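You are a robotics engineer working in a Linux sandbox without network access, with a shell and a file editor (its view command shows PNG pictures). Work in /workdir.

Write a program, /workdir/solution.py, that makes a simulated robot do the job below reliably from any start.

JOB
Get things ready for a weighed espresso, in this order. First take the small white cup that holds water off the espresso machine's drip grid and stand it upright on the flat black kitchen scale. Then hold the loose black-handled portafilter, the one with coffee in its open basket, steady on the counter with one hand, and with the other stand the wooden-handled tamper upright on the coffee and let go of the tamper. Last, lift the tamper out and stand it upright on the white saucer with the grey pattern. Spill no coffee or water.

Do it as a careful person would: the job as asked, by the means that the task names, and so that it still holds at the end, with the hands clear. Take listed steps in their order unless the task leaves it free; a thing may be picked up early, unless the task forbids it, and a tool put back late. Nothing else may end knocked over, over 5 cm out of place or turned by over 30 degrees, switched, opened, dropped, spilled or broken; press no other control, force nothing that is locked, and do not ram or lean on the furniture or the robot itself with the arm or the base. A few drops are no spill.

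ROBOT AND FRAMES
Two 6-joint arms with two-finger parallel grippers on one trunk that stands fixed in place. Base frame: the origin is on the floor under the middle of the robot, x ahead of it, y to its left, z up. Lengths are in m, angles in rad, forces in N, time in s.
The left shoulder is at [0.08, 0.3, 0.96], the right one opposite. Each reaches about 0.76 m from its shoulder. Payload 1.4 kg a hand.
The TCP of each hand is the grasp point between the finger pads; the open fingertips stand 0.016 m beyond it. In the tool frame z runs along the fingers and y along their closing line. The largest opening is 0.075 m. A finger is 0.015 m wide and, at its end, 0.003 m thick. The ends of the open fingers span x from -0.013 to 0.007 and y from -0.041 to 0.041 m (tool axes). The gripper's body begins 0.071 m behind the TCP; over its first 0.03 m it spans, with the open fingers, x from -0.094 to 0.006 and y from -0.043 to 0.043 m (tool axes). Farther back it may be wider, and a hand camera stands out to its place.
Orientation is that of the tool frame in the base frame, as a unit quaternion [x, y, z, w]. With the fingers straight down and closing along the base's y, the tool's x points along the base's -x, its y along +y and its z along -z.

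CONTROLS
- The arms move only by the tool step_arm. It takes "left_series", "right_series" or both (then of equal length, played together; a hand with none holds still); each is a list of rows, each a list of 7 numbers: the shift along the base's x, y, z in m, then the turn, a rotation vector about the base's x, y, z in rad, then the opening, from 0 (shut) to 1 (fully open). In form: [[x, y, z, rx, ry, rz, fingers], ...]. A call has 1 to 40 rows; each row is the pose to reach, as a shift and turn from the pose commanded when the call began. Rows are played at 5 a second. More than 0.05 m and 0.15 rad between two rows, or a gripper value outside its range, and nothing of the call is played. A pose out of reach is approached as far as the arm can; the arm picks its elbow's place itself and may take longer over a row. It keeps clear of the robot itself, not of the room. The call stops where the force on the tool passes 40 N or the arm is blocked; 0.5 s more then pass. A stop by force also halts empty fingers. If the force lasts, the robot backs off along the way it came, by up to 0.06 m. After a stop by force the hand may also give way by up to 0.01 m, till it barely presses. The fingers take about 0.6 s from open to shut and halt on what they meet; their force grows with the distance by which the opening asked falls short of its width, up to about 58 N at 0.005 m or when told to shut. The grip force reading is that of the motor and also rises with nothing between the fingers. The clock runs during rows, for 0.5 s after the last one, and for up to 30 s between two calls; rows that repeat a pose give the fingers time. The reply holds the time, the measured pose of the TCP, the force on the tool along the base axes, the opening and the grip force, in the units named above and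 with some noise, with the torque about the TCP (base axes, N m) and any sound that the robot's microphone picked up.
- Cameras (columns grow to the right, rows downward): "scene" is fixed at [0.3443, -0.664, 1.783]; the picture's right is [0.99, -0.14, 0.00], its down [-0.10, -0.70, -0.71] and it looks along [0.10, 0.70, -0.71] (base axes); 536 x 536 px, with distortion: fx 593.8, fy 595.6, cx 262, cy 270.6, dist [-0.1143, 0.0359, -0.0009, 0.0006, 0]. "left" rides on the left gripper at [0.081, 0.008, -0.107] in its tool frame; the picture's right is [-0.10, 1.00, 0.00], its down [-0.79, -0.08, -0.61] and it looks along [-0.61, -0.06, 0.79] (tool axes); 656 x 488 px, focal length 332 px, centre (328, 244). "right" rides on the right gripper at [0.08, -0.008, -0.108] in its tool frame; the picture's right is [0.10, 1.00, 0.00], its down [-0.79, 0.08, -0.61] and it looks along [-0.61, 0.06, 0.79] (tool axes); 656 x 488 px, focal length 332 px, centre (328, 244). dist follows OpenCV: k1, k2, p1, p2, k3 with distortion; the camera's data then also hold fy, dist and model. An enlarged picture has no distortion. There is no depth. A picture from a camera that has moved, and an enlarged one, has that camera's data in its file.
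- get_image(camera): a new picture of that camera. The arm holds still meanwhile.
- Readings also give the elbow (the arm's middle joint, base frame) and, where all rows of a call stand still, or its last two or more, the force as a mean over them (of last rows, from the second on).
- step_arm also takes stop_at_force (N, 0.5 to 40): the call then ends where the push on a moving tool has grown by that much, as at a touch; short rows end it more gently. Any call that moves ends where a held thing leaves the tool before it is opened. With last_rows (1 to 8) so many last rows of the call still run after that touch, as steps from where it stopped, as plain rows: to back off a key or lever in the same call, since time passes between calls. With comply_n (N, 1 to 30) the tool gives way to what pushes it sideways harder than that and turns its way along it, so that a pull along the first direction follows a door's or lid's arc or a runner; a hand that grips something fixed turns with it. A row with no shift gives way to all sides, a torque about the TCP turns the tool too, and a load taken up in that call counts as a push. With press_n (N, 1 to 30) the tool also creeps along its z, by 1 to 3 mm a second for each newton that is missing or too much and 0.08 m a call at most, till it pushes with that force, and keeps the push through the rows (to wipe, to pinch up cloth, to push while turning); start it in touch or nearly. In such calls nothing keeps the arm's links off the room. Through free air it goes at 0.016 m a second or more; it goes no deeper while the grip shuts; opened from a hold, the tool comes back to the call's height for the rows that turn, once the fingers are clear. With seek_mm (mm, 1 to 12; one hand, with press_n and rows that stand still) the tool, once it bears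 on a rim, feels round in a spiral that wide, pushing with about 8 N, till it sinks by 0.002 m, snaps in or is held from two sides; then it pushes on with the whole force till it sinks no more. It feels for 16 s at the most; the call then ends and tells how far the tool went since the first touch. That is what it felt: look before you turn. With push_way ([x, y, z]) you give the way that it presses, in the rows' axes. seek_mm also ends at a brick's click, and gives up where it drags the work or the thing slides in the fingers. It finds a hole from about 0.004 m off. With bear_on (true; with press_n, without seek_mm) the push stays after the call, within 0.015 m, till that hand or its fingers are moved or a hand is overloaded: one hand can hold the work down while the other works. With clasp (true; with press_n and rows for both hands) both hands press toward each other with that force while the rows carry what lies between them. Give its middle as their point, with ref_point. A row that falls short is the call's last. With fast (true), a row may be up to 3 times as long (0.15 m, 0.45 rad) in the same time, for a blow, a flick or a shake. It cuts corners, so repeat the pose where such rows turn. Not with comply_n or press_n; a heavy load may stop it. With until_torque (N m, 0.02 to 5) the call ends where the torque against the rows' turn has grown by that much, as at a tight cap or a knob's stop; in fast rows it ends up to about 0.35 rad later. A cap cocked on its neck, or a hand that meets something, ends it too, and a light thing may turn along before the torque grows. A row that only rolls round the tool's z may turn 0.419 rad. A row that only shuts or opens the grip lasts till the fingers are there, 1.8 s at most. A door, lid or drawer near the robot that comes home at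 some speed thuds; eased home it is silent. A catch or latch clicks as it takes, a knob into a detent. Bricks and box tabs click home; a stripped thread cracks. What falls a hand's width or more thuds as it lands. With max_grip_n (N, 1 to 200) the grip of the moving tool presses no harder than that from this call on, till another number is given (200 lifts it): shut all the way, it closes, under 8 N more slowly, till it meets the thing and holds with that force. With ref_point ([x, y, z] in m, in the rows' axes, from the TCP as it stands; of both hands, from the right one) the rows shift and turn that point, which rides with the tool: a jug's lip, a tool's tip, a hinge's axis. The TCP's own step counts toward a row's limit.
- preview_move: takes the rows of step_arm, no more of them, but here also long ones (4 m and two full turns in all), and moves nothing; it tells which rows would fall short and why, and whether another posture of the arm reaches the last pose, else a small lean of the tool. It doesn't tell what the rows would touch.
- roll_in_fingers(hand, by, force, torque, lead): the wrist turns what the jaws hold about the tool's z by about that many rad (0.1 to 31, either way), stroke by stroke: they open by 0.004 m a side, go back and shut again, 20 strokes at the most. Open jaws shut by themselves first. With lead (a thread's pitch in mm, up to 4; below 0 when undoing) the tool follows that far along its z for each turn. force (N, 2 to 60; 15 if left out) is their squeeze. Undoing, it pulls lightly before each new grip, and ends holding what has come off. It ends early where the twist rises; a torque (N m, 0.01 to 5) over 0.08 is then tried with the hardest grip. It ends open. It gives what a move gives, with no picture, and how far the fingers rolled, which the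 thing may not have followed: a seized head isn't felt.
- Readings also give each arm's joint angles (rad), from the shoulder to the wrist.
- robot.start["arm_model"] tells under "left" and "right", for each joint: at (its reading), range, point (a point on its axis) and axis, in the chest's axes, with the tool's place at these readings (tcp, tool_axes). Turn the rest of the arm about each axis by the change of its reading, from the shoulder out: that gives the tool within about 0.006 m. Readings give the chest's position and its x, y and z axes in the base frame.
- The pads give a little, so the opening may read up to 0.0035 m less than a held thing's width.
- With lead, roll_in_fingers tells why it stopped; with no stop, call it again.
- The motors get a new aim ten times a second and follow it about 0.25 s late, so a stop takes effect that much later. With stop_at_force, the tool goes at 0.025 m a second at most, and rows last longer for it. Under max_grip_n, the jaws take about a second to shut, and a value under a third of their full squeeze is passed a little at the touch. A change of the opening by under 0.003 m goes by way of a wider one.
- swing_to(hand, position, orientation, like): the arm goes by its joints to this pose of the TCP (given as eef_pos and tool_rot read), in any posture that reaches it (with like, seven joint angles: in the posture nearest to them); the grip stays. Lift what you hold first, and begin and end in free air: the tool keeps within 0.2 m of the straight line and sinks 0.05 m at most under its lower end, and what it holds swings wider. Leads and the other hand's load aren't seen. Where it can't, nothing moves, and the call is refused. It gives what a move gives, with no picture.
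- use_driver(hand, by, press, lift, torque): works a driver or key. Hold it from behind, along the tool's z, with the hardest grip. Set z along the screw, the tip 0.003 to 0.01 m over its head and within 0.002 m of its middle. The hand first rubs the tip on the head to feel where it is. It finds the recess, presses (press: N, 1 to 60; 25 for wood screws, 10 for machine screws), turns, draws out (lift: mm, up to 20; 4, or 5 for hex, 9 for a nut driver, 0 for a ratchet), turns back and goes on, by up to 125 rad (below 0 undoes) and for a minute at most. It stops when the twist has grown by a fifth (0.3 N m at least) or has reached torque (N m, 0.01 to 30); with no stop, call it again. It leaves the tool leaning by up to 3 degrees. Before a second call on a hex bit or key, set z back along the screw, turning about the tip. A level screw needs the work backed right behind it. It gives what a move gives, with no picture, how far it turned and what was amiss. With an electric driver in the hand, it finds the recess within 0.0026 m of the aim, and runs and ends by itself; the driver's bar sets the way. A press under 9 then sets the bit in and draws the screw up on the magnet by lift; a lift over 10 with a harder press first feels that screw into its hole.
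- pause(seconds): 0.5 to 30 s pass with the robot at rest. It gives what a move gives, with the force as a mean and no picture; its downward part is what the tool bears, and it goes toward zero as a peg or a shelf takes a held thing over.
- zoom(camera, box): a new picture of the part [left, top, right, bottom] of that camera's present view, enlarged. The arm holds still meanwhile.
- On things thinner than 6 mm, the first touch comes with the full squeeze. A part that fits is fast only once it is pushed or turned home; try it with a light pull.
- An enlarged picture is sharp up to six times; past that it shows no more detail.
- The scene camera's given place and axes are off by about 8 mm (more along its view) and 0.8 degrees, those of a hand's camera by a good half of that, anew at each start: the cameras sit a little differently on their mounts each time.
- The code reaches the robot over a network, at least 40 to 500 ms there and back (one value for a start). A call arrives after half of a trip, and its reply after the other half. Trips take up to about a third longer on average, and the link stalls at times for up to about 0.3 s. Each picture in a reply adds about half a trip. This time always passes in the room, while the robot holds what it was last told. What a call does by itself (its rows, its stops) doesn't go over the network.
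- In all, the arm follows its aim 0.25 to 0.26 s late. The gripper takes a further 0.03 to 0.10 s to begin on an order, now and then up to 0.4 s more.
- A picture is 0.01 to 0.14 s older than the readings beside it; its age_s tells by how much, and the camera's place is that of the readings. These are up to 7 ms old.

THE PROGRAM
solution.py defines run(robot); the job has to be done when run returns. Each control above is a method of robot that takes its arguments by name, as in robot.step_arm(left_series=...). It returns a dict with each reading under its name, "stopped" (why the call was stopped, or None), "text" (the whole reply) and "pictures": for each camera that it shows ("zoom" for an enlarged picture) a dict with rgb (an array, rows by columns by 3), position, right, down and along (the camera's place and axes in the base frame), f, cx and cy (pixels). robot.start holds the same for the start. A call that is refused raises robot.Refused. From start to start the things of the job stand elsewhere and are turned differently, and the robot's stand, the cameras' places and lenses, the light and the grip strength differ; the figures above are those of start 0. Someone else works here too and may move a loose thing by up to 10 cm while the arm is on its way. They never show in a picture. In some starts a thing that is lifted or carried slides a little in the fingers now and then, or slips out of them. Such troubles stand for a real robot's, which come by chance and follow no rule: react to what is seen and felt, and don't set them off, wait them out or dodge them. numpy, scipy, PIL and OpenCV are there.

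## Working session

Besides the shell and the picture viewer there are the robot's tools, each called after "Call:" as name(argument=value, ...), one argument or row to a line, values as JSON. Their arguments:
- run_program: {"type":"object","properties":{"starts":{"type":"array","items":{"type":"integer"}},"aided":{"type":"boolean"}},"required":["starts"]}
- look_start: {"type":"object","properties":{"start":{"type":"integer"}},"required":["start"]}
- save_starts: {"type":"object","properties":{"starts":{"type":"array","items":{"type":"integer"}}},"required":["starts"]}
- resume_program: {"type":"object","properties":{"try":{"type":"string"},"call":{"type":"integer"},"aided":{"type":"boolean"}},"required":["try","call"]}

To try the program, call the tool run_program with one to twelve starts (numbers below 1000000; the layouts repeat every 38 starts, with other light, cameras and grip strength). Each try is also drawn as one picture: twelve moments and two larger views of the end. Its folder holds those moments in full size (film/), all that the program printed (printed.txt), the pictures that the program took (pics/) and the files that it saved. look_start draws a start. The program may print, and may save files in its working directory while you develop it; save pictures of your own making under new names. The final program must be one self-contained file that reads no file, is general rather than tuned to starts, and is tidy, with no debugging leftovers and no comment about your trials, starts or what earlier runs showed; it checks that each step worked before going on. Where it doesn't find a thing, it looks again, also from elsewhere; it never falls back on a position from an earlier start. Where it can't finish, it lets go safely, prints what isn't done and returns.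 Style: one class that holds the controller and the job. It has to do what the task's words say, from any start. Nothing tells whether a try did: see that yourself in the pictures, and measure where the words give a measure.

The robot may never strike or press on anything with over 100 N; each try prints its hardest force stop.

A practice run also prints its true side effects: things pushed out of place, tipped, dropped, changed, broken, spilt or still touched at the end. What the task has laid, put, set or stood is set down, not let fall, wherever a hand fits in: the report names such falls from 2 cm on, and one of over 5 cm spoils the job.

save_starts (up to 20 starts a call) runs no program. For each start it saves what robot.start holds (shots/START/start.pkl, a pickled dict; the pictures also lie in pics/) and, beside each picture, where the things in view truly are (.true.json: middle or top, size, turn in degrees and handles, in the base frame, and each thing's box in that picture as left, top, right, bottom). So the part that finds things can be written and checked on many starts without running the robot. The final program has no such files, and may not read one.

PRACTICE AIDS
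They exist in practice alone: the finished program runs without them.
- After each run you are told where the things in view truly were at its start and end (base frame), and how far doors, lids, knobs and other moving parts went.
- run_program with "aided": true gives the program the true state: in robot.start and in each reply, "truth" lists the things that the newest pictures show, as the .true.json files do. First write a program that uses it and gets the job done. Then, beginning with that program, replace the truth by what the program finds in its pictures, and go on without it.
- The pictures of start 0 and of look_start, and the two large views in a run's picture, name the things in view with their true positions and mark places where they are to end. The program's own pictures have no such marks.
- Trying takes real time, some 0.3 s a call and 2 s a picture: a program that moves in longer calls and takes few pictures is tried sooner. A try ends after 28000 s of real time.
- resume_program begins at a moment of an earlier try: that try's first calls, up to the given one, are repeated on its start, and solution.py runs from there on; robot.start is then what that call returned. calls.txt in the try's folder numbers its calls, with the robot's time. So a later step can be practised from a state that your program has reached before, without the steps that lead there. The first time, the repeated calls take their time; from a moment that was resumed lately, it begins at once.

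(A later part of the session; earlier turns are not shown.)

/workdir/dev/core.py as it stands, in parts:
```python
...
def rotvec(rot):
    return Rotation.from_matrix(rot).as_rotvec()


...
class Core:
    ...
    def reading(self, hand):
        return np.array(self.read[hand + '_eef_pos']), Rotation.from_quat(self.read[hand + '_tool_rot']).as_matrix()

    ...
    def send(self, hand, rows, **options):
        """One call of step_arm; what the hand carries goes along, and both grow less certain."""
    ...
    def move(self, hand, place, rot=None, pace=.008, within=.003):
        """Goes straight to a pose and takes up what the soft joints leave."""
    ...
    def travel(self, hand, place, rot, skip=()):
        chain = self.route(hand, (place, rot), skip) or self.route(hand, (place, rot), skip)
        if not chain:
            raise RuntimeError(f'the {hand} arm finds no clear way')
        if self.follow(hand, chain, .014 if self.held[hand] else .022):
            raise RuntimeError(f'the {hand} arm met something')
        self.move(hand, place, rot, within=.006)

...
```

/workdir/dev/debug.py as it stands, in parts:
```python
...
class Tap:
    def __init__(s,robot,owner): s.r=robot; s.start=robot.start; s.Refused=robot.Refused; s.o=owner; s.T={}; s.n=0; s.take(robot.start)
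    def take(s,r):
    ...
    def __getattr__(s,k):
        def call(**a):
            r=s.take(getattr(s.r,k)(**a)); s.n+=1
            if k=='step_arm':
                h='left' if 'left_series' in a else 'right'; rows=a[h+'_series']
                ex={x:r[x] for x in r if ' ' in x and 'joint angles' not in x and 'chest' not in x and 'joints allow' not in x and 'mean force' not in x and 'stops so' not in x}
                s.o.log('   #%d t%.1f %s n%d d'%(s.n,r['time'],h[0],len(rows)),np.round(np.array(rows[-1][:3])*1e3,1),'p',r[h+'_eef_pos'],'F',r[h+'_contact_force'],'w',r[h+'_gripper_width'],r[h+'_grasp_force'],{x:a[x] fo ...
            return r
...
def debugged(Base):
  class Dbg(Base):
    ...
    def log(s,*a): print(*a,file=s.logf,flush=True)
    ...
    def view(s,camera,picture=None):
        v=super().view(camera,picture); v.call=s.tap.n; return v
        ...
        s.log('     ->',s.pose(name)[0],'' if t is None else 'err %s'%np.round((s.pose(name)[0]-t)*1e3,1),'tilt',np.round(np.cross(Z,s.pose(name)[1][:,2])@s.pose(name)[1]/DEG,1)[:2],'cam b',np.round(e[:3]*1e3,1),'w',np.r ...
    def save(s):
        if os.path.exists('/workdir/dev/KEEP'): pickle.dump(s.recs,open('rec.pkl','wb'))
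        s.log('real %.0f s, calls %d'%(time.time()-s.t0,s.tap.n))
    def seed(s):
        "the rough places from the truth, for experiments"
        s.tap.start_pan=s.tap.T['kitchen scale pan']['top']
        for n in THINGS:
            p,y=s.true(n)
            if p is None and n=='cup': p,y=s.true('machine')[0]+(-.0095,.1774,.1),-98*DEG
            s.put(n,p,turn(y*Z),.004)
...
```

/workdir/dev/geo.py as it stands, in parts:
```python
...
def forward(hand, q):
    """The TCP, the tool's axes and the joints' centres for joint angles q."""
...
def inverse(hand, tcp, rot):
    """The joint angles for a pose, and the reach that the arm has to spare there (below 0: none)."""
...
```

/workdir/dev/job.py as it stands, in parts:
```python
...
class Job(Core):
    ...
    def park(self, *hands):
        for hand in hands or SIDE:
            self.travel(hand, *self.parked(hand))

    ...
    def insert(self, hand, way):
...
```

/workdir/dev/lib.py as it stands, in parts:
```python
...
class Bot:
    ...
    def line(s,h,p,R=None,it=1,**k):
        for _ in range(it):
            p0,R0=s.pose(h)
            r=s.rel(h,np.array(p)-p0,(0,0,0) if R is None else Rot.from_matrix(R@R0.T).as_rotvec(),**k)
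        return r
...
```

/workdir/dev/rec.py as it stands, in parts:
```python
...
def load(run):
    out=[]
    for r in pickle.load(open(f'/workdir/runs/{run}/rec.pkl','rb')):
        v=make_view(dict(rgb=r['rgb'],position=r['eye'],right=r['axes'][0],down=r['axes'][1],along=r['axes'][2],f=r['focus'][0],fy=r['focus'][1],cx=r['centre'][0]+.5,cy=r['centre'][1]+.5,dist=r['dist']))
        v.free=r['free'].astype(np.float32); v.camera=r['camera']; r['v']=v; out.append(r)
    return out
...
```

View /tmp/a.png

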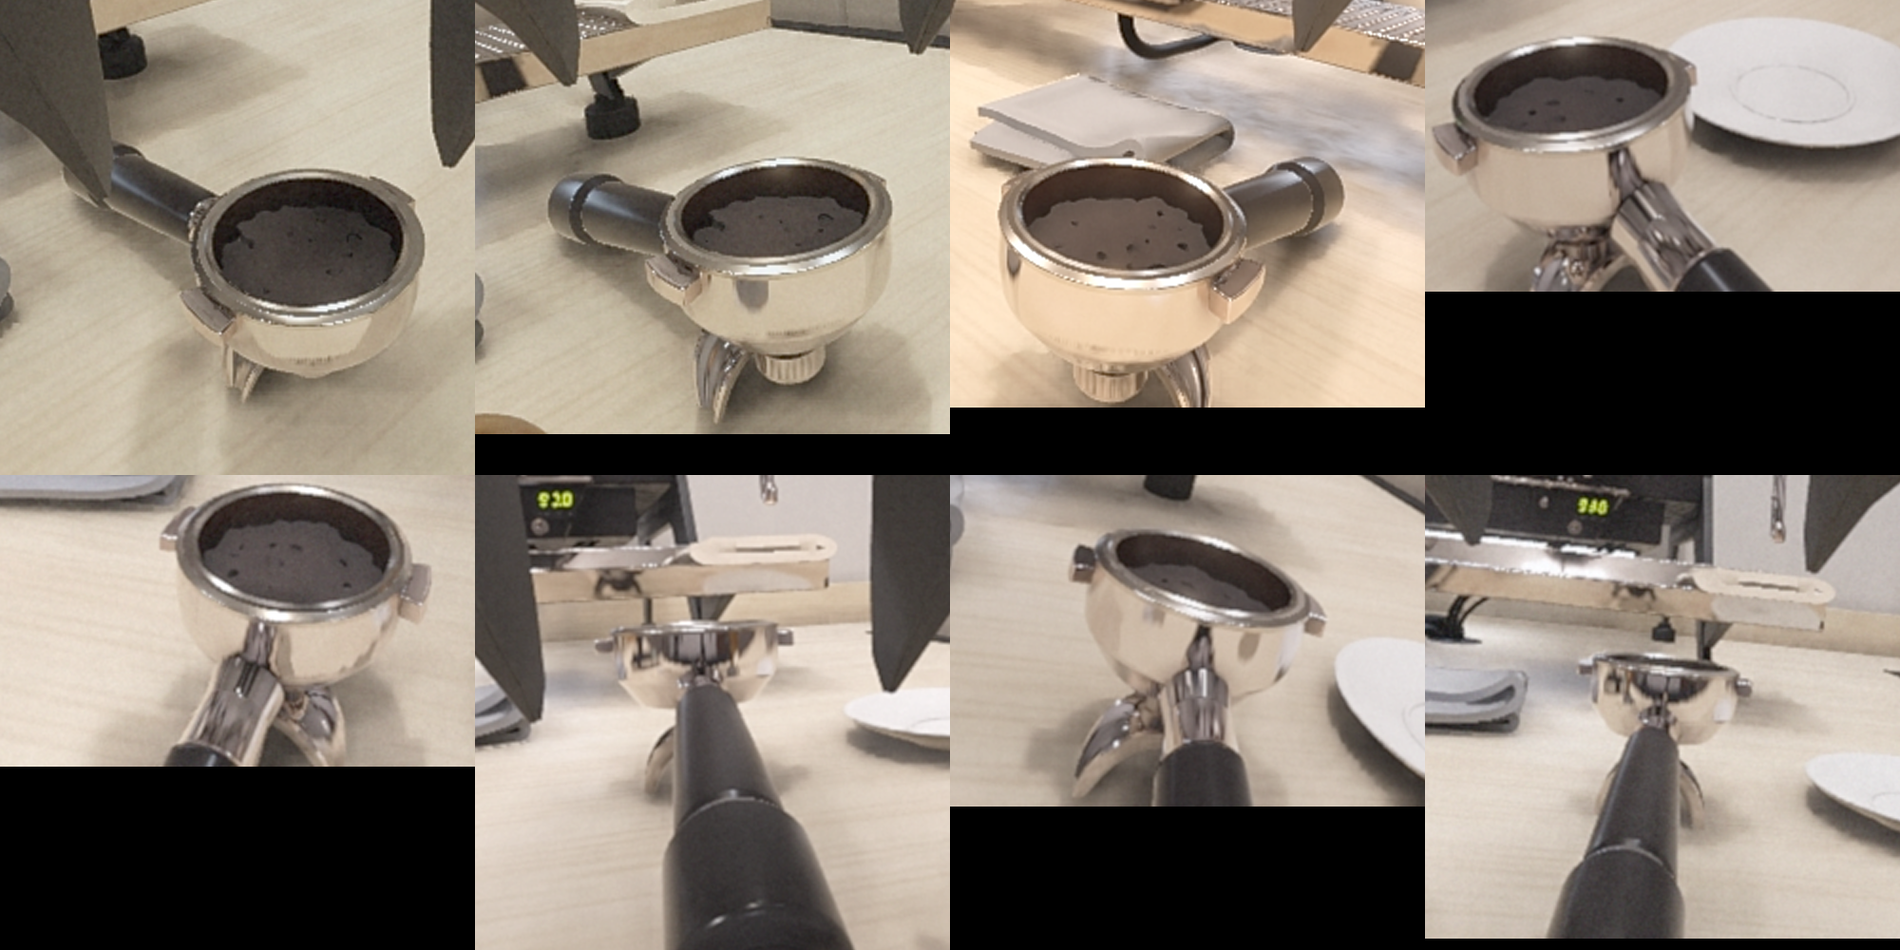

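```bash
cd /workdir; ls runs/016_start0 runs/016_start0/pics | head -30; head -c 1500 runs/016_start0/calls.txt
```

```text
runs/016_start0:
calls.txt
film
film.png
fits
log.txt
pics
printed.txt
rec.pkl
solution.py

runs/016_start0/pics:
000_left.json
000_left.png
000_right.json
000_right.png
000_scene.json
000_scene.png
001_scene.json
001_scene.png
005_left.json
005_left.png
006_right.json
006_right.png
007_scene.json
007_scene.png
016_left.json
016_left.png
018_left.json
018_left.png
1 0.5 s get_image
2 3.1 s step_arm
3 7.2 s step_arm
4 7.3 s get_image
5 10.7 s get_image
6 13.8 s get_image
7 20.2 s step_arm
8 21.2 s step_arm
9 43.0 s step_arm
10 44.0 s step_arm
11 49.0 s step_arm
12 49.1 s get_image
13 52.6 s step_arm
14 52.7 s get_image
15 55.4 s step_arm
16 55.5 s get_image
17 58.0 s step_arm
18 58.1 s get_image
19 63.0 s step_arm
20 64.8 s step_arm
21 66.2 s step_arm
22 67.6 s step_arm
23 68.8 s step_arm
24 70.0 s step_arm
25 70.1 s get_image
26 72.7 s step_arm
27 72.8 s get_image
28 74.8 s step_arm
29 75.8 s step_arm
30 75.9 s get_image
31 77.6 s step_arm
32 78.4 s step_arm
33 79.8 s step_arm
34 81.0 s step_arm
35 83.4 s step_arm
36 84.4 s step_arm
37 84.5 s get_image
38 87.7 s step_arm
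39 88.9 s step_arm
40 89.9 s step_arm
41 91.7 s step_arm
42 91.8 s get_image
43 96.1 s step_arm
44 97.1 s step_arm
45 98.1 s step_arm
46 98.2 s get_image
47 101.7 s step_arm
48 101.8 s get_image
49 104.7 s step_arm
50 105.8 s step_arm
51 107.0 s step_arm
52 108.0 s step_arm
53 108.1 s get_image
54 116.3 s step_arm
55 117.3 s step_arm
56 138.1 s step_arm
57 139.1 s step_arm
58 144.7 s step_arm
59 144.8 s get_image
60 151.9 s step_arm
61 152.9 s step_arm
```

```bash
cd /workdir; python3 - <<'E'
import re
s=open('dev/debug.py').read()
s=s.replace("s.T={}; s.n=0;","s.T={}; s.n=0; s.moves=[(None,{k:v for k,v in robot.start.items() if k not in('pictures','text','truth')})];")
s=s.replace("            if k=='step_arm':\n","            if k=='step_arm':\n                s.moves.append((a,{x:v for x,v in r.items() if x not in('pictures','text','truth')}))\n")
s=s.replace("    def save(s):\n","    def save(s):\n        pickle.dump(s.tap.moves,open('moves.pkl','wb'))\n")
open('dev/debug.py','w').write(s)
E
cat > solution.py <<'E'
import sys; sys.path.insert(0,'/workdir/dev')
from debug import *
from job import Job
def run(robot):
    b=debugged(Job)(robot); out=[]
    try:
        b.view('scene'); b.seed(); b.park()
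        h='left'
        for place,rot in ((vec(.73,.42,1.12),aim(.1,14*DEG)),(vec(.5,.3,1.06),aim(-.5,50*DEG))):
            b.travel(h,place,rot)
            q=inverse(h,*b.reading(h))[0]+b.lag[h]; q0=q.copy()
            for j,size in ((1,.005),(2,.005),(3,.005),(0,.0025),(4,.003)):
                for d in [1]*5+[-1]*8+[1]*7+[-1]*4:
                    p0,R0,_=forward(h,q); q[j]+=d*size; p,R,_=forward(h,q)
                    b.send(h,[[*(p-p0),*rotvec(R@R0.T),1]]*2)
                    out.append((j,q-q0,inverse(h,*b.reading(h))[0]-q0))
            b.move(h,place+.05*Z-.05*X)
    except Exception: b.log(traceback.format_exc()); print('EXC')
    pickle.dump(out,open('out.pkl','wb'))
    b.save()
E
```

```text
(no output)
```

Call:
run_program(
  starts=[0,14],
  aided=true,
)

```text
start 0: the program ran to its end; ended at 268 s after 251 calls; force stops 0; side effects: none; picture: runs/017_start0/film.png
truly, at the start (base frame, m): espresso cup middle [0.772, 0.237, 1.032], turned -98.0 degrees; kitchen scale pan top [0.478, 0.28, 0.923], turned -90.0 degrees; portafilter middle [0.581, 0.0, 0.938], turned 92.0 degrees; tamper middle [0.452, 0.105, 0.948], turned 127.0 degrees; left portafilter top [0.51, -0.002, 0.955], turned 92.0 degrees; saucer middle [0.446, -0.167, 0.913], turned 158.0 degrees; kitchen scale tare button middle [0.374, 0.225, 0.924], slid to -0.0 (shut 0.0, open 0.002); kitchen scale middle [0.46, 0.28, 0.914], turned -90.0 degrees; steel milk jug middle [0.598, -0.43, 0.96], turned -95.0 degrees; dry rag middle [0.668, 0.131, 0.917], its own corners [[0.611, 0.19, 0.908], [0.607, 0.18, 0.914], [0.591, 0.169, 0.915], [0.612, 0.189, 0.924]], 29% lying open
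truly, at the end (base frame, m): espresso cup middle [0.772, 0.237, 1.032], turned -98.0 degrees; kitchen scale pan top [0.478, 0.28, 0.923], turned -90.0 degrees; portafilter middle [0.581, 0.0, 0.938], turned 92.0 degrees; tamper middle [0.452, 0.105, 0.948], turned 127.0 degrees; left portafilter top [0.51, -0.002, 0.955], turned 92.0 degrees; saucer middle [0.446, -0.167, 0.913], turned 158.0 degrees; kitchen scale middle [0.46, 0.28, 0.914], turned -90.0 degrees; kitchen scale tare button middle [0.374, 0.225, 0.924], slid to -0.0 (shut 0.0, open 0.002); dry rag middle [0.668, 0.131, 0.917], its own corners [[0.611, 0.19, 0.908], [0.607, 0.18, 0.914], [0.591, 0.169, 0.915], [0.612, 0.189, 0.924]], 29% lying open; drip grid middle [0.767, 0.229, 1.015], turned -90.0 degrees; portafilter middle [0.714, 0.082, 1.123], turned -100.0 degrees; hot water spout middle [0.805, 0.235, 1.138], turned to 0.0 degrees (shut -24.0, open 24.0); steel milk jug middle [0.598, -0.43, 0.96], turned -95.0 degrees; left brew lever middle [0.747, 0.41, 1.312], turned to -28.0 degrees (shut -28.0, open 28.0); right brew lever middle [0.747, 0.089, 1.312], turned to -28.0 degrees (shut -28.0, open 28.0)
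truly, parts that move: kitchen scale tare button slides from 0 (shut) to 2 (open) mm: -0 at the start, -0 to -0 on the way, -0 at the end; hot water spout turns from -24 (shut) to 24 (open) degrees: 0 at the start, 0 to 0 on the way, 0 at the end; left brew lever turns from -28 (shut) to 28 (open) degrees: -28 at the start, -28 to -28 on the way, -28 at the end; main switch turns from -35 (shut) to 35 (open) degrees: 35 at the start, 35 to 35 on the way, 35 at the end; right brew lever turns from -28 (shut) to 28 (open) degrees: -28 at the start, -28 to -28 on the way, -28 at the end

start 14: the program ran to its end; ended at 266 s after 248 calls; force stops 0; side effects: none; picture: runs/017_start14/film.png
truly, at the start (base frame, m): espresso cup middle [0.772, 0.237, 1.032], turned -98.0 degrees; kitchen scale pan top [0.478, 0.28, 0.923], turned -90.0 degrees; portafilter middle [0.565, -0.021, 0.938], turned 93.0 degrees; tamper middle [0.353, 0.107, 0.948], turned -54.0 degrees; left portafilter top [0.494, -0.024, 0.955], turned 93.0 degrees; saucer middle [0.534, -0.227, 0.913], turned -36.0 degrees; kitchen scale tare button middle [0.374, 0.225, 0.924], slid to -0.0 (shut 0.0, open 0.002); kitchen scale middle [0.46, 0.28, 0.914], turned -90.0 degrees; steel milk jug middle [0.598, -0.43, 0.96], turned -95.0 degrees; dosing cup middle [0.6, -0.58, 0.935], turned -90.0 degrees; dry rag middle [0.668, 0.131, 0.917], its own corners [[0.611, 0.19, 0.908], [0.607, 0.18, 0.914], [0.591, 0.169, 0.915], [0.612, 0.189, 0.924]], 29% lying open
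truly, at the end (base frame, m): espresso cup middle [0.772, 0.237, 1.032], turned -98.0 degrees; kitchen scale pan top [0.478, 0.28, 0.923], turned -90.0 degrees; portafilter middle [0.565, -0.021, 0.938], turned 93.0 degrees; tamper middle [0.353, 0.107, 0.948], turned -54.0 degrees; left portafilter top [0.494, -0.024, 0.955], turned 93.0 degrees; saucer middle [0.534, -0.227, 0.913], turned -36.0 degrees; kitchen scale middle [0.46, 0.28, 0.914], turned -90.0 degrees; kitchen scale tare button middle [0.374, 0.225, 0.924], slid to -0.0 (shut 0.0, open 0.002); dry rag middle [0.668, 0.131, 0.917], its own corners [[0.611, 0.19, 0.908], [0.607, 0.18, 0.914], [0.591, 0.169, 0.915], [0.612, 0.189, 0.924]], 29% lying open; drip grid middle [0.767, 0.229, 1.015], turned -90.0 degrees; portafilter middle [0.714, 0.082, 1.123], turned -100.0 degrees; steel milk jug middle [0.598, -0.43, 0.96], turned -95.0 degrees; hot water spout middle [0.805, 0.235, 1.138], turned to 0.0 degrees (shut -24.0, open 24.0); left brew lever middle [0.747, 0.41, 1.312], turned to -28.0 degrees (shut -28.0, open 28.0); right brew lever middle [0.747, 0.089, 1.312], turned to -28.0 degrees (shut -28.0, open 28.0)
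truly, parts that move: kitchen scale tare button slides from 0 (shut) to 2 (open) mm: -0 at the start, -0 to -0 on the way, -0 at the end; hot water spout turns from -24 (shut) to 24 (open) degrees: 0 at the start, 0 to 0 on the way, 0 at the end; left brew lever turns from -28 (shut) to 28 (open) degrees: -28 at the start, -28 to -28 on the way, -28 at the end; main switch turns from -35 (shut) to 35 (open) degrees: 35 at the start, 35 to 35 on the way, 35 at the end; right brew lever turns from -28 (shut) to 28 (open) degrees: -28 at the start, -28 to -28 on the way, -28 at the end
```

```bash
cd /workdir; cat > /tmp/h.py <<'E'
import pickle,numpy as np,cv2
W=np.full((4*210,5*300,3),255,np.uint8)
for a,s in enumerate((0,14)):
    o=pickle.load(open(f'/workdir/runs/017_start{s}/out.pkl','rb'))
    for k in range(10):
        part=o[k*24:k*24+24]; j=part[0][0]; c=np.array([p[1][j] for p in part])*1e3; m=np.array([p[2][j] for p in part])*1e3
        oth=np.ptp([p[2] for p in part],axis=0)*1e3; oth[j]=0
        x0,y0=(k%5)*300,(a*2+k//5)*210; sc=180/np.ptp(c)
        P=lambda t,v:(int(x0+10+t*12),int(y0+195-(v-c.min())*sc))
        for t in range(23):
            cv2.line(W,P(t,c[t]),P(t+1,c[t+1]),(0,0,0)); cv2.line(W,P(t,m[t]),P(t+1,m[t+1]),(0,0,255)); cv2.circle(W,P(t,m[t]),2,(0,0,255),-1)
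        cv2.putText(W,'s%d j%d span %.0f lag %.1f..%.1f oth %.1f'%(s,j,np.ptp(c),(c-m).min(),(c-m).max(),oth.max()),(x0+5,y0+12),0,.42,(255,0,0))
cv2.imwrite('/tmp/a.png',W)
E
python3 /tmp/h.py
```

```text
(no output)
```

View /tmp/a.png

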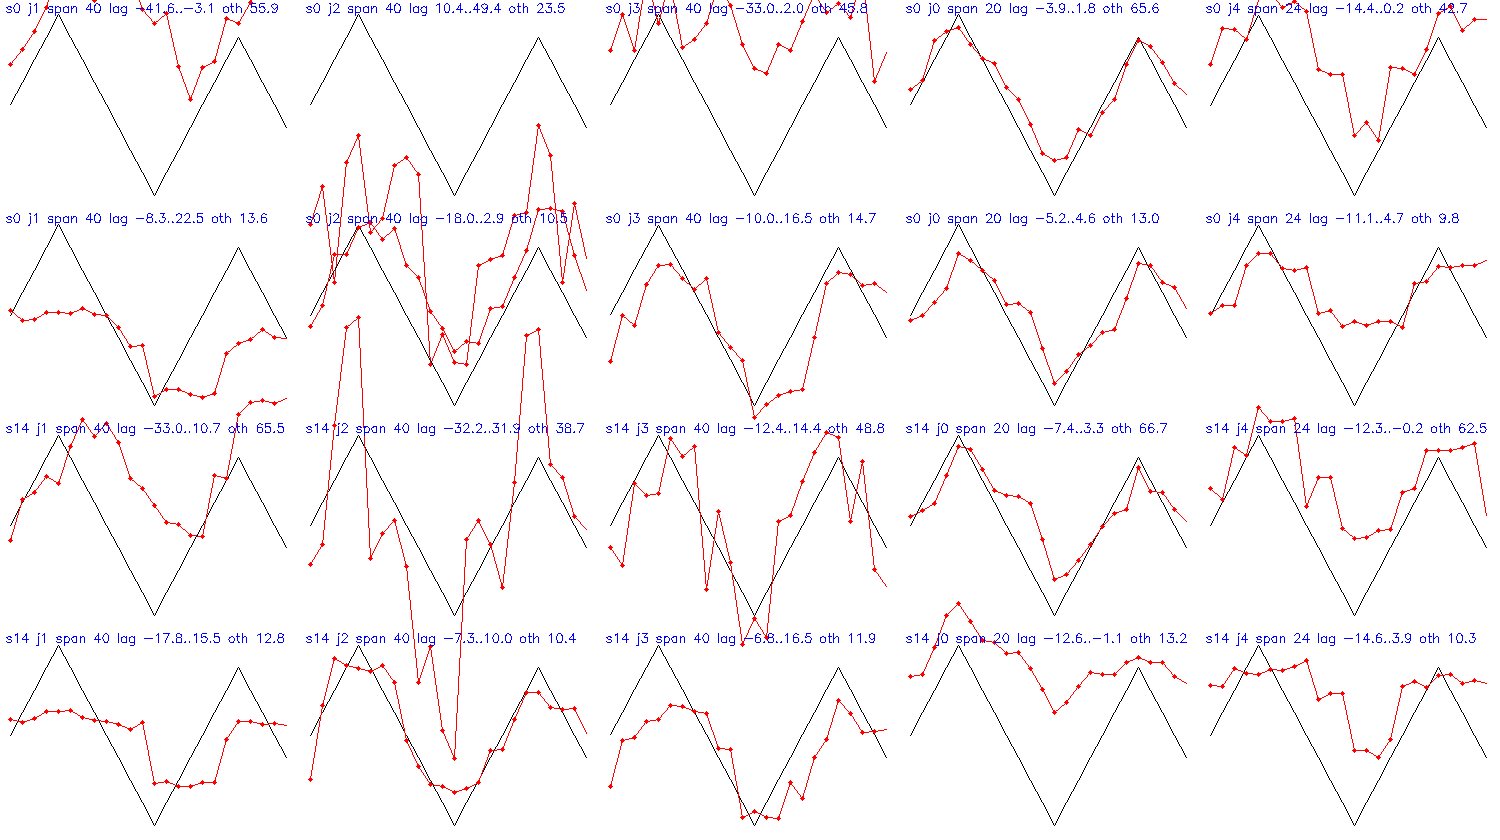

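```bash
cd /workdir; cat > /tmp/h2.py <<'E'
import sys; sys.path.insert(0,'/workdir/dev')
from debug import *
M=pickle.load(open('/workdir/runs/017_start14/moves.pkl','rb')); o=pickle.load(open('/workdir/runs/017_start14/out.pkl','rb'))
L=[(a,r) for a,r in M[1:] if 'left_series' in a and len(a['left_series'])==2 and a['left_series'][0]==a['left_series'][1]]
L=L[-240:]
for lo,hi in((0,24),(120,150)):
  q0=np.delete(L[lo][1]['left_joint angles'],2); p0=np.array(L[lo][1]['left_eef_pos']); c=np.zeros(3)
  for k in range(lo,hi):
    a,r=L[k]; q=np.delete(r['left_joint angles'],2); c+=np.array(a['left_series'][0][:3])*(k>lo)
    print(k,np.round((o[k][1]-o[lo][1])*1e3)[1:3],np.round((q-q0)*1e3),np.round((o[k][2]-o[lo][2])*1e3)[1:4],'cmd',np.round(c*1e3,1),'p',np.round((r['left_eef_pos']-p0)*1e3,1))
E
python3 /tmp/h2.py
```

```text
0 [0. 0.] [0. 0. 0. 0. 0. 0.] [0. 0. 0.] cmd [0. 0. 0.] p [0. 0. 0.]
1 [5. 0.] [  0.   0.  22. -13.   0.   0.] [ 9. -2.  5.] cmd [ 0.7  0.2 -3.3] p [ 1.   0.4 -7.6]
2 [10.  0.] [  0.   0.  26. -14.   2.   0.] [11. 18. -6.] cmd [ 1.4  0.3 -6.6] p [ 1.3  0.3 -9.6]
3 [15.  0.] [  0.   4.  22. -18.   0.   0.] [14. 16. -3.] cmd [ 2.1  0.4 -9.9] p [ 2.   0.6 -9.3]
4 [20.  0.] [-1. 11. -9. -4.  0.  0.] [ 13.  23. -14.] cmd [ 1.4  0.3 -6.6] p [ 2.3  0.8 -2.4]
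5 [15.  0.] [ -1.  14. -18.   5.   0.   0.] [ 21. -11.  -0.] cmd [ 0.7  0.2 -3.3] p [ 2.   0.7 -2.5]
6 [10.  0.] [-1. 14.  1. -2.  0.  0.] [ 27. -26.  13.] cmd [0. 0. 0.] p [ 1.9  1.  -9.5]
7 [5. 0.] [-1. 13. -6.  0.  0.  0.] [23. -1.  5.] cmd [-0.7 -0.2  3.3] p [ 2.   1.  -5.7]
8 [0. 0.] [ -1.  11. -18.  10.   0.   0.] [ 26. -16.  10.] cmd [-1.5 -0.3  6.6] p [ 0.9  0.8 -1.4]
9 [-5.  0.] [-1.  2.  7. -9.  0.  0.] [ 22. -22.  16.] cmd [-2.3 -0.5  9.9] p [ 1.2  0.9 -3.3]
10 [-10.   0.] [ -1.   0. -13.   5.   0.   0.] [14.  2. -1.] cmd [-3.1 -0.6 13.2] p [-0.3  0.7  3.6]
11 [-15.   0.] [-1. -3. -6. -2.  0.  0.] [ 12. -16.  12.] cmd [-3.9 -0.8 16.5] p [-0.1  0.7  5.1]
12 [-20.   0.] [-1. -7.  5. -7.  0.  0.] [  8. -10.   4.] cmd [-3.1 -0.6 13.2] p [-0.4  1.1  3.5]
13 [-15.   0.] [-1. -7.  5. -6.  0.  0.] [ 4.  1. -1.] cmd [-2.3 -0.5  9.9] p [-0.5  1.1  3.1]
14 [-10.   0.] [-1. -8. -4. -2.  0.  0.] [ 4.  2. -0.] cmd [-1.5 -0.3  6.6] p [-1.2  1.1  7. ]
15 [-5.  0.] [ -1.  -5.   3. -11.   0.   0.] [ 1. -4.  3.] cmd [-0.7 -0.2  3.3] p [-0.1  1.1  4.2]
16 [0. 0.] [-1.  2.  3. -4.  0.  2.] [ 1.  8. -9.] cmd [0. 0. 0.] p [ 0.5  1.5 -1.7]
17 [5. 0.] [-1.  2.  5. -6.  0.  2.] [14. -6.  6.] cmd [ 0.7  0.2 -3.3] p [ 0.7  1.4 -2.3]
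18 [10.  0.] [ -1.  21. -32.   7.   0.   2.] [14. -2.  3.] cmd [ 1.4  0.3 -6.6] p [ 2.5  1.8 -1.8]
19 [15.  0.] [ -1.  23. -37.  17.   0.   2.] [ 28. -27.   9.] cmd [ 0.7  0.2 -3.3] p [ 1.9  1.1 -2.3]
20 [10.  0.] [ -1.  20. -18.   5.   0.   2.] [ 31. -35.  20.] cmd [0. 0. 0.] p [ 2.4  1.7 -6. ]
21 [5. 0.] [ -3.  20. -21.   8.   0.   2.] [ 31. -24.  14.] cmd [-0.7 -0.2  3.3] p [ 2.3  2.1 -4.6]
22 [0. 0.] [ -3.  16. -28.   7.   0.   2.] [ 30. -26.  13.] cmd [-1.5 -0.3  6.6] p [1.8 1.8 0.4]
23 [-5.  0.] [-3.  9.  7. -4.  0.  2.] [ 31. -43.  21.] cmd [-1.6 -0.3  4.3] p [ 1.5  1.8 -8. ]
120 [0. 0.] [0. 0. 0. 0. 0. 0.] [0. 0. 0.] cmd [0. 0. 0.] p [0. 0. 0.]
121 [5. 0.] [4. 0. 0. 0. 0. 0.] [-1.  2.  1.] cmd [ 0.5  0.  -2.1] p [ 0.  -0.9  0.1]
122 [10.  0.] [4. 1. 0. 4. 0. 0.] [ 0. -0.  2.] cmd [ 1.   0.1 -4.1] p [-0.4 -1.1 -0.7]
123 [15.  0.] [4. 1. 0. 4. 0. 0.] [ 2. -1.  6.] cmd [ 1.4  0.1 -6.2] p [-0.4 -1.2 -0.8]
124 [20.  0.] [4. 1. 0. 4. 0. 0.] [ 2. -0.  5.] cmd [ 1.   0.1 -4.1] p [-0.3 -1.2 -0.8]
125 [15.  0.] [4. 1. 0. 4. 0. 0.] [ 2. -1.  5.] cmd [ 0.5  0.  -2.1] p [-0.3 -1.3 -0.7]
126 [10.  0.] [ 4.  1. -3.  4.  0. -2.] [0. 2. 2.] cmd [0. 0. 0.] p [-0.1 -1.   0.2]
127 [5. 0.] [ 2.  1. -3.  4.  0. -2.] [-0. -0.  3.] cmd [-0.5 -0.   2.1] p [-0.2 -0.9  0.3]
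128 [0. 0.] [ 4.  0. -5.  4.  0. -2.] [-1. -0.  3.] cmd [-1.  -0.1  4.1] p [-0.1 -1.4  1.6]
129 [-5.  0.] [ 4.  0. -5.  6.  0. -2.] [-1. -4.  5.] cmd [-1.5 -0.1  6.2] p [-0.4 -1.4  1.6]
130 [-10.   0.] [  4.   0. -10.   9.   0.  -2.] [-2. -2.  5.] cmd [-2.1 -0.2  8.2] p [-0.4 -1.6  3.2]
131 [-15.   0.] [  4. -14.  -8.   7.   0.  -2.] [ -1. -11.  11.] cmd [-2.6 -0.3 10.3] p [-1.4 -1.6  8.5]
132 [-20.   0.] [  4. -14.  -3.   4.   0.  -2.] [-14.  -8.   8.] cmd [-2.1 -0.2  8.2] p [-1.7 -1.6  6.8]
133 [-15.   0.] [  5. -14.  -1.   2.   0.   2.] [-14.  -4.   6.] cmd [-1.5 -0.1  6.2] p [-1.7 -2.   6.3]
134 [-10.   0.] [  5. -14.  -1.   2.   0.   0.] [-15.  -0.   3.] cmd [-1.  -0.1  4.1] p [-1.8 -2.1  6.4]
135 [-5.  0.] [  5. -14.  -1.   0.   0.   0.] [-15.  -1.   4.] cmd [-0.5 -0.   2.1] p [-1.5 -2.5  6.4]
136 [0. 0.] [  5. -13.  -1.   0.   0.   0.] [-14.  -2.   4.] cmd [0. 0. 0.] p [-1.4 -2.4  6. ]
137 [5. 0.] [ 5. -4. -1.  6.  0. -4.] [-14.  -0.   2.] cmd [ 0.5  0.  -2.1] p [-1.3 -2.2  1.6]
138 [10.  0.] [ 5. -2. -1.  6.  0. -4.] [-4. -0.  7.] cmd [ 1.   0.1 -4.1] p [-0.7 -2.2  0.7]
139 [15.  0.] [ 7.  0. -1.  6.  0. -4.] [-0. -3.  7.] cmd [ 0.5  0.  -2.1] p [-0.7 -2.5  0.8]
140 [10.  0.] [ 7. -2. -3.  6.  0.  0.] [-1. -3.  8.] cmd [0. 0. 0.] p [-0.9 -2.8  1.2]
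141 [5. 0.] [ 7. -2. -3.  4.  0.  0.] [-1. -4.  9.] cmd [-0.5 -0.   2.1] p [-0.4 -2.8  1.6]
142 [0. 0.] [ 7. -2. -3.  4.  0. -2.] [-1. -5.  7.] cmd [-1.  -0.1  4.1] p [-0.5 -2.3  1.6]
143 [-5.  0.] [ 7. -2. -3.  4.  0.  0.] [-1. -4.  7.] cmd [-1.8 -0.2  2.4] p [-0.5 -2.6  1.7]
144 [-5.  5.] [ 7. -4.  9.  2.  0. -2.] [-1. -5.  7.] cmd [-2.5 -0.2  0.7] p [-2.1 -2.6 -1.8]
145 [-5. 10.] [ 7. -9. 21. -3.  0.  0.] [-5. 12.  1.] cmd [-3.3 -0.3 -1. ] p [-3.2 -3.1 -3.3]
146 [-5. 15.] [ 7. -7. 20.  4.  0. -2.] [-9. 22. -3.] cmd [-4.1 -0.4 -2.7] p [-4.3 -2.6 -3.4]
147 [-5. 20.] [ 7. -9. 21.  2.  0.  0.] [-9. 21.  3.] cmd [-4.9 -0.5 -4.4] p [-4.4 -3.  -3.9]
148 [-5. 25.] [ 7. -9. 21.  2.  0.  0.] [-8. 20.  5.] cmd [-4.1 -0.4 -2.7] p [-4.3 -2.8 -3.9]
149 [-5. 20.] [ 7. -9. 20.  2.  0.  0.] [-7. 19.  5.] cmd [-3.3 -0.3 -1. ] p [-4.1 -3.1 -3.5]
```

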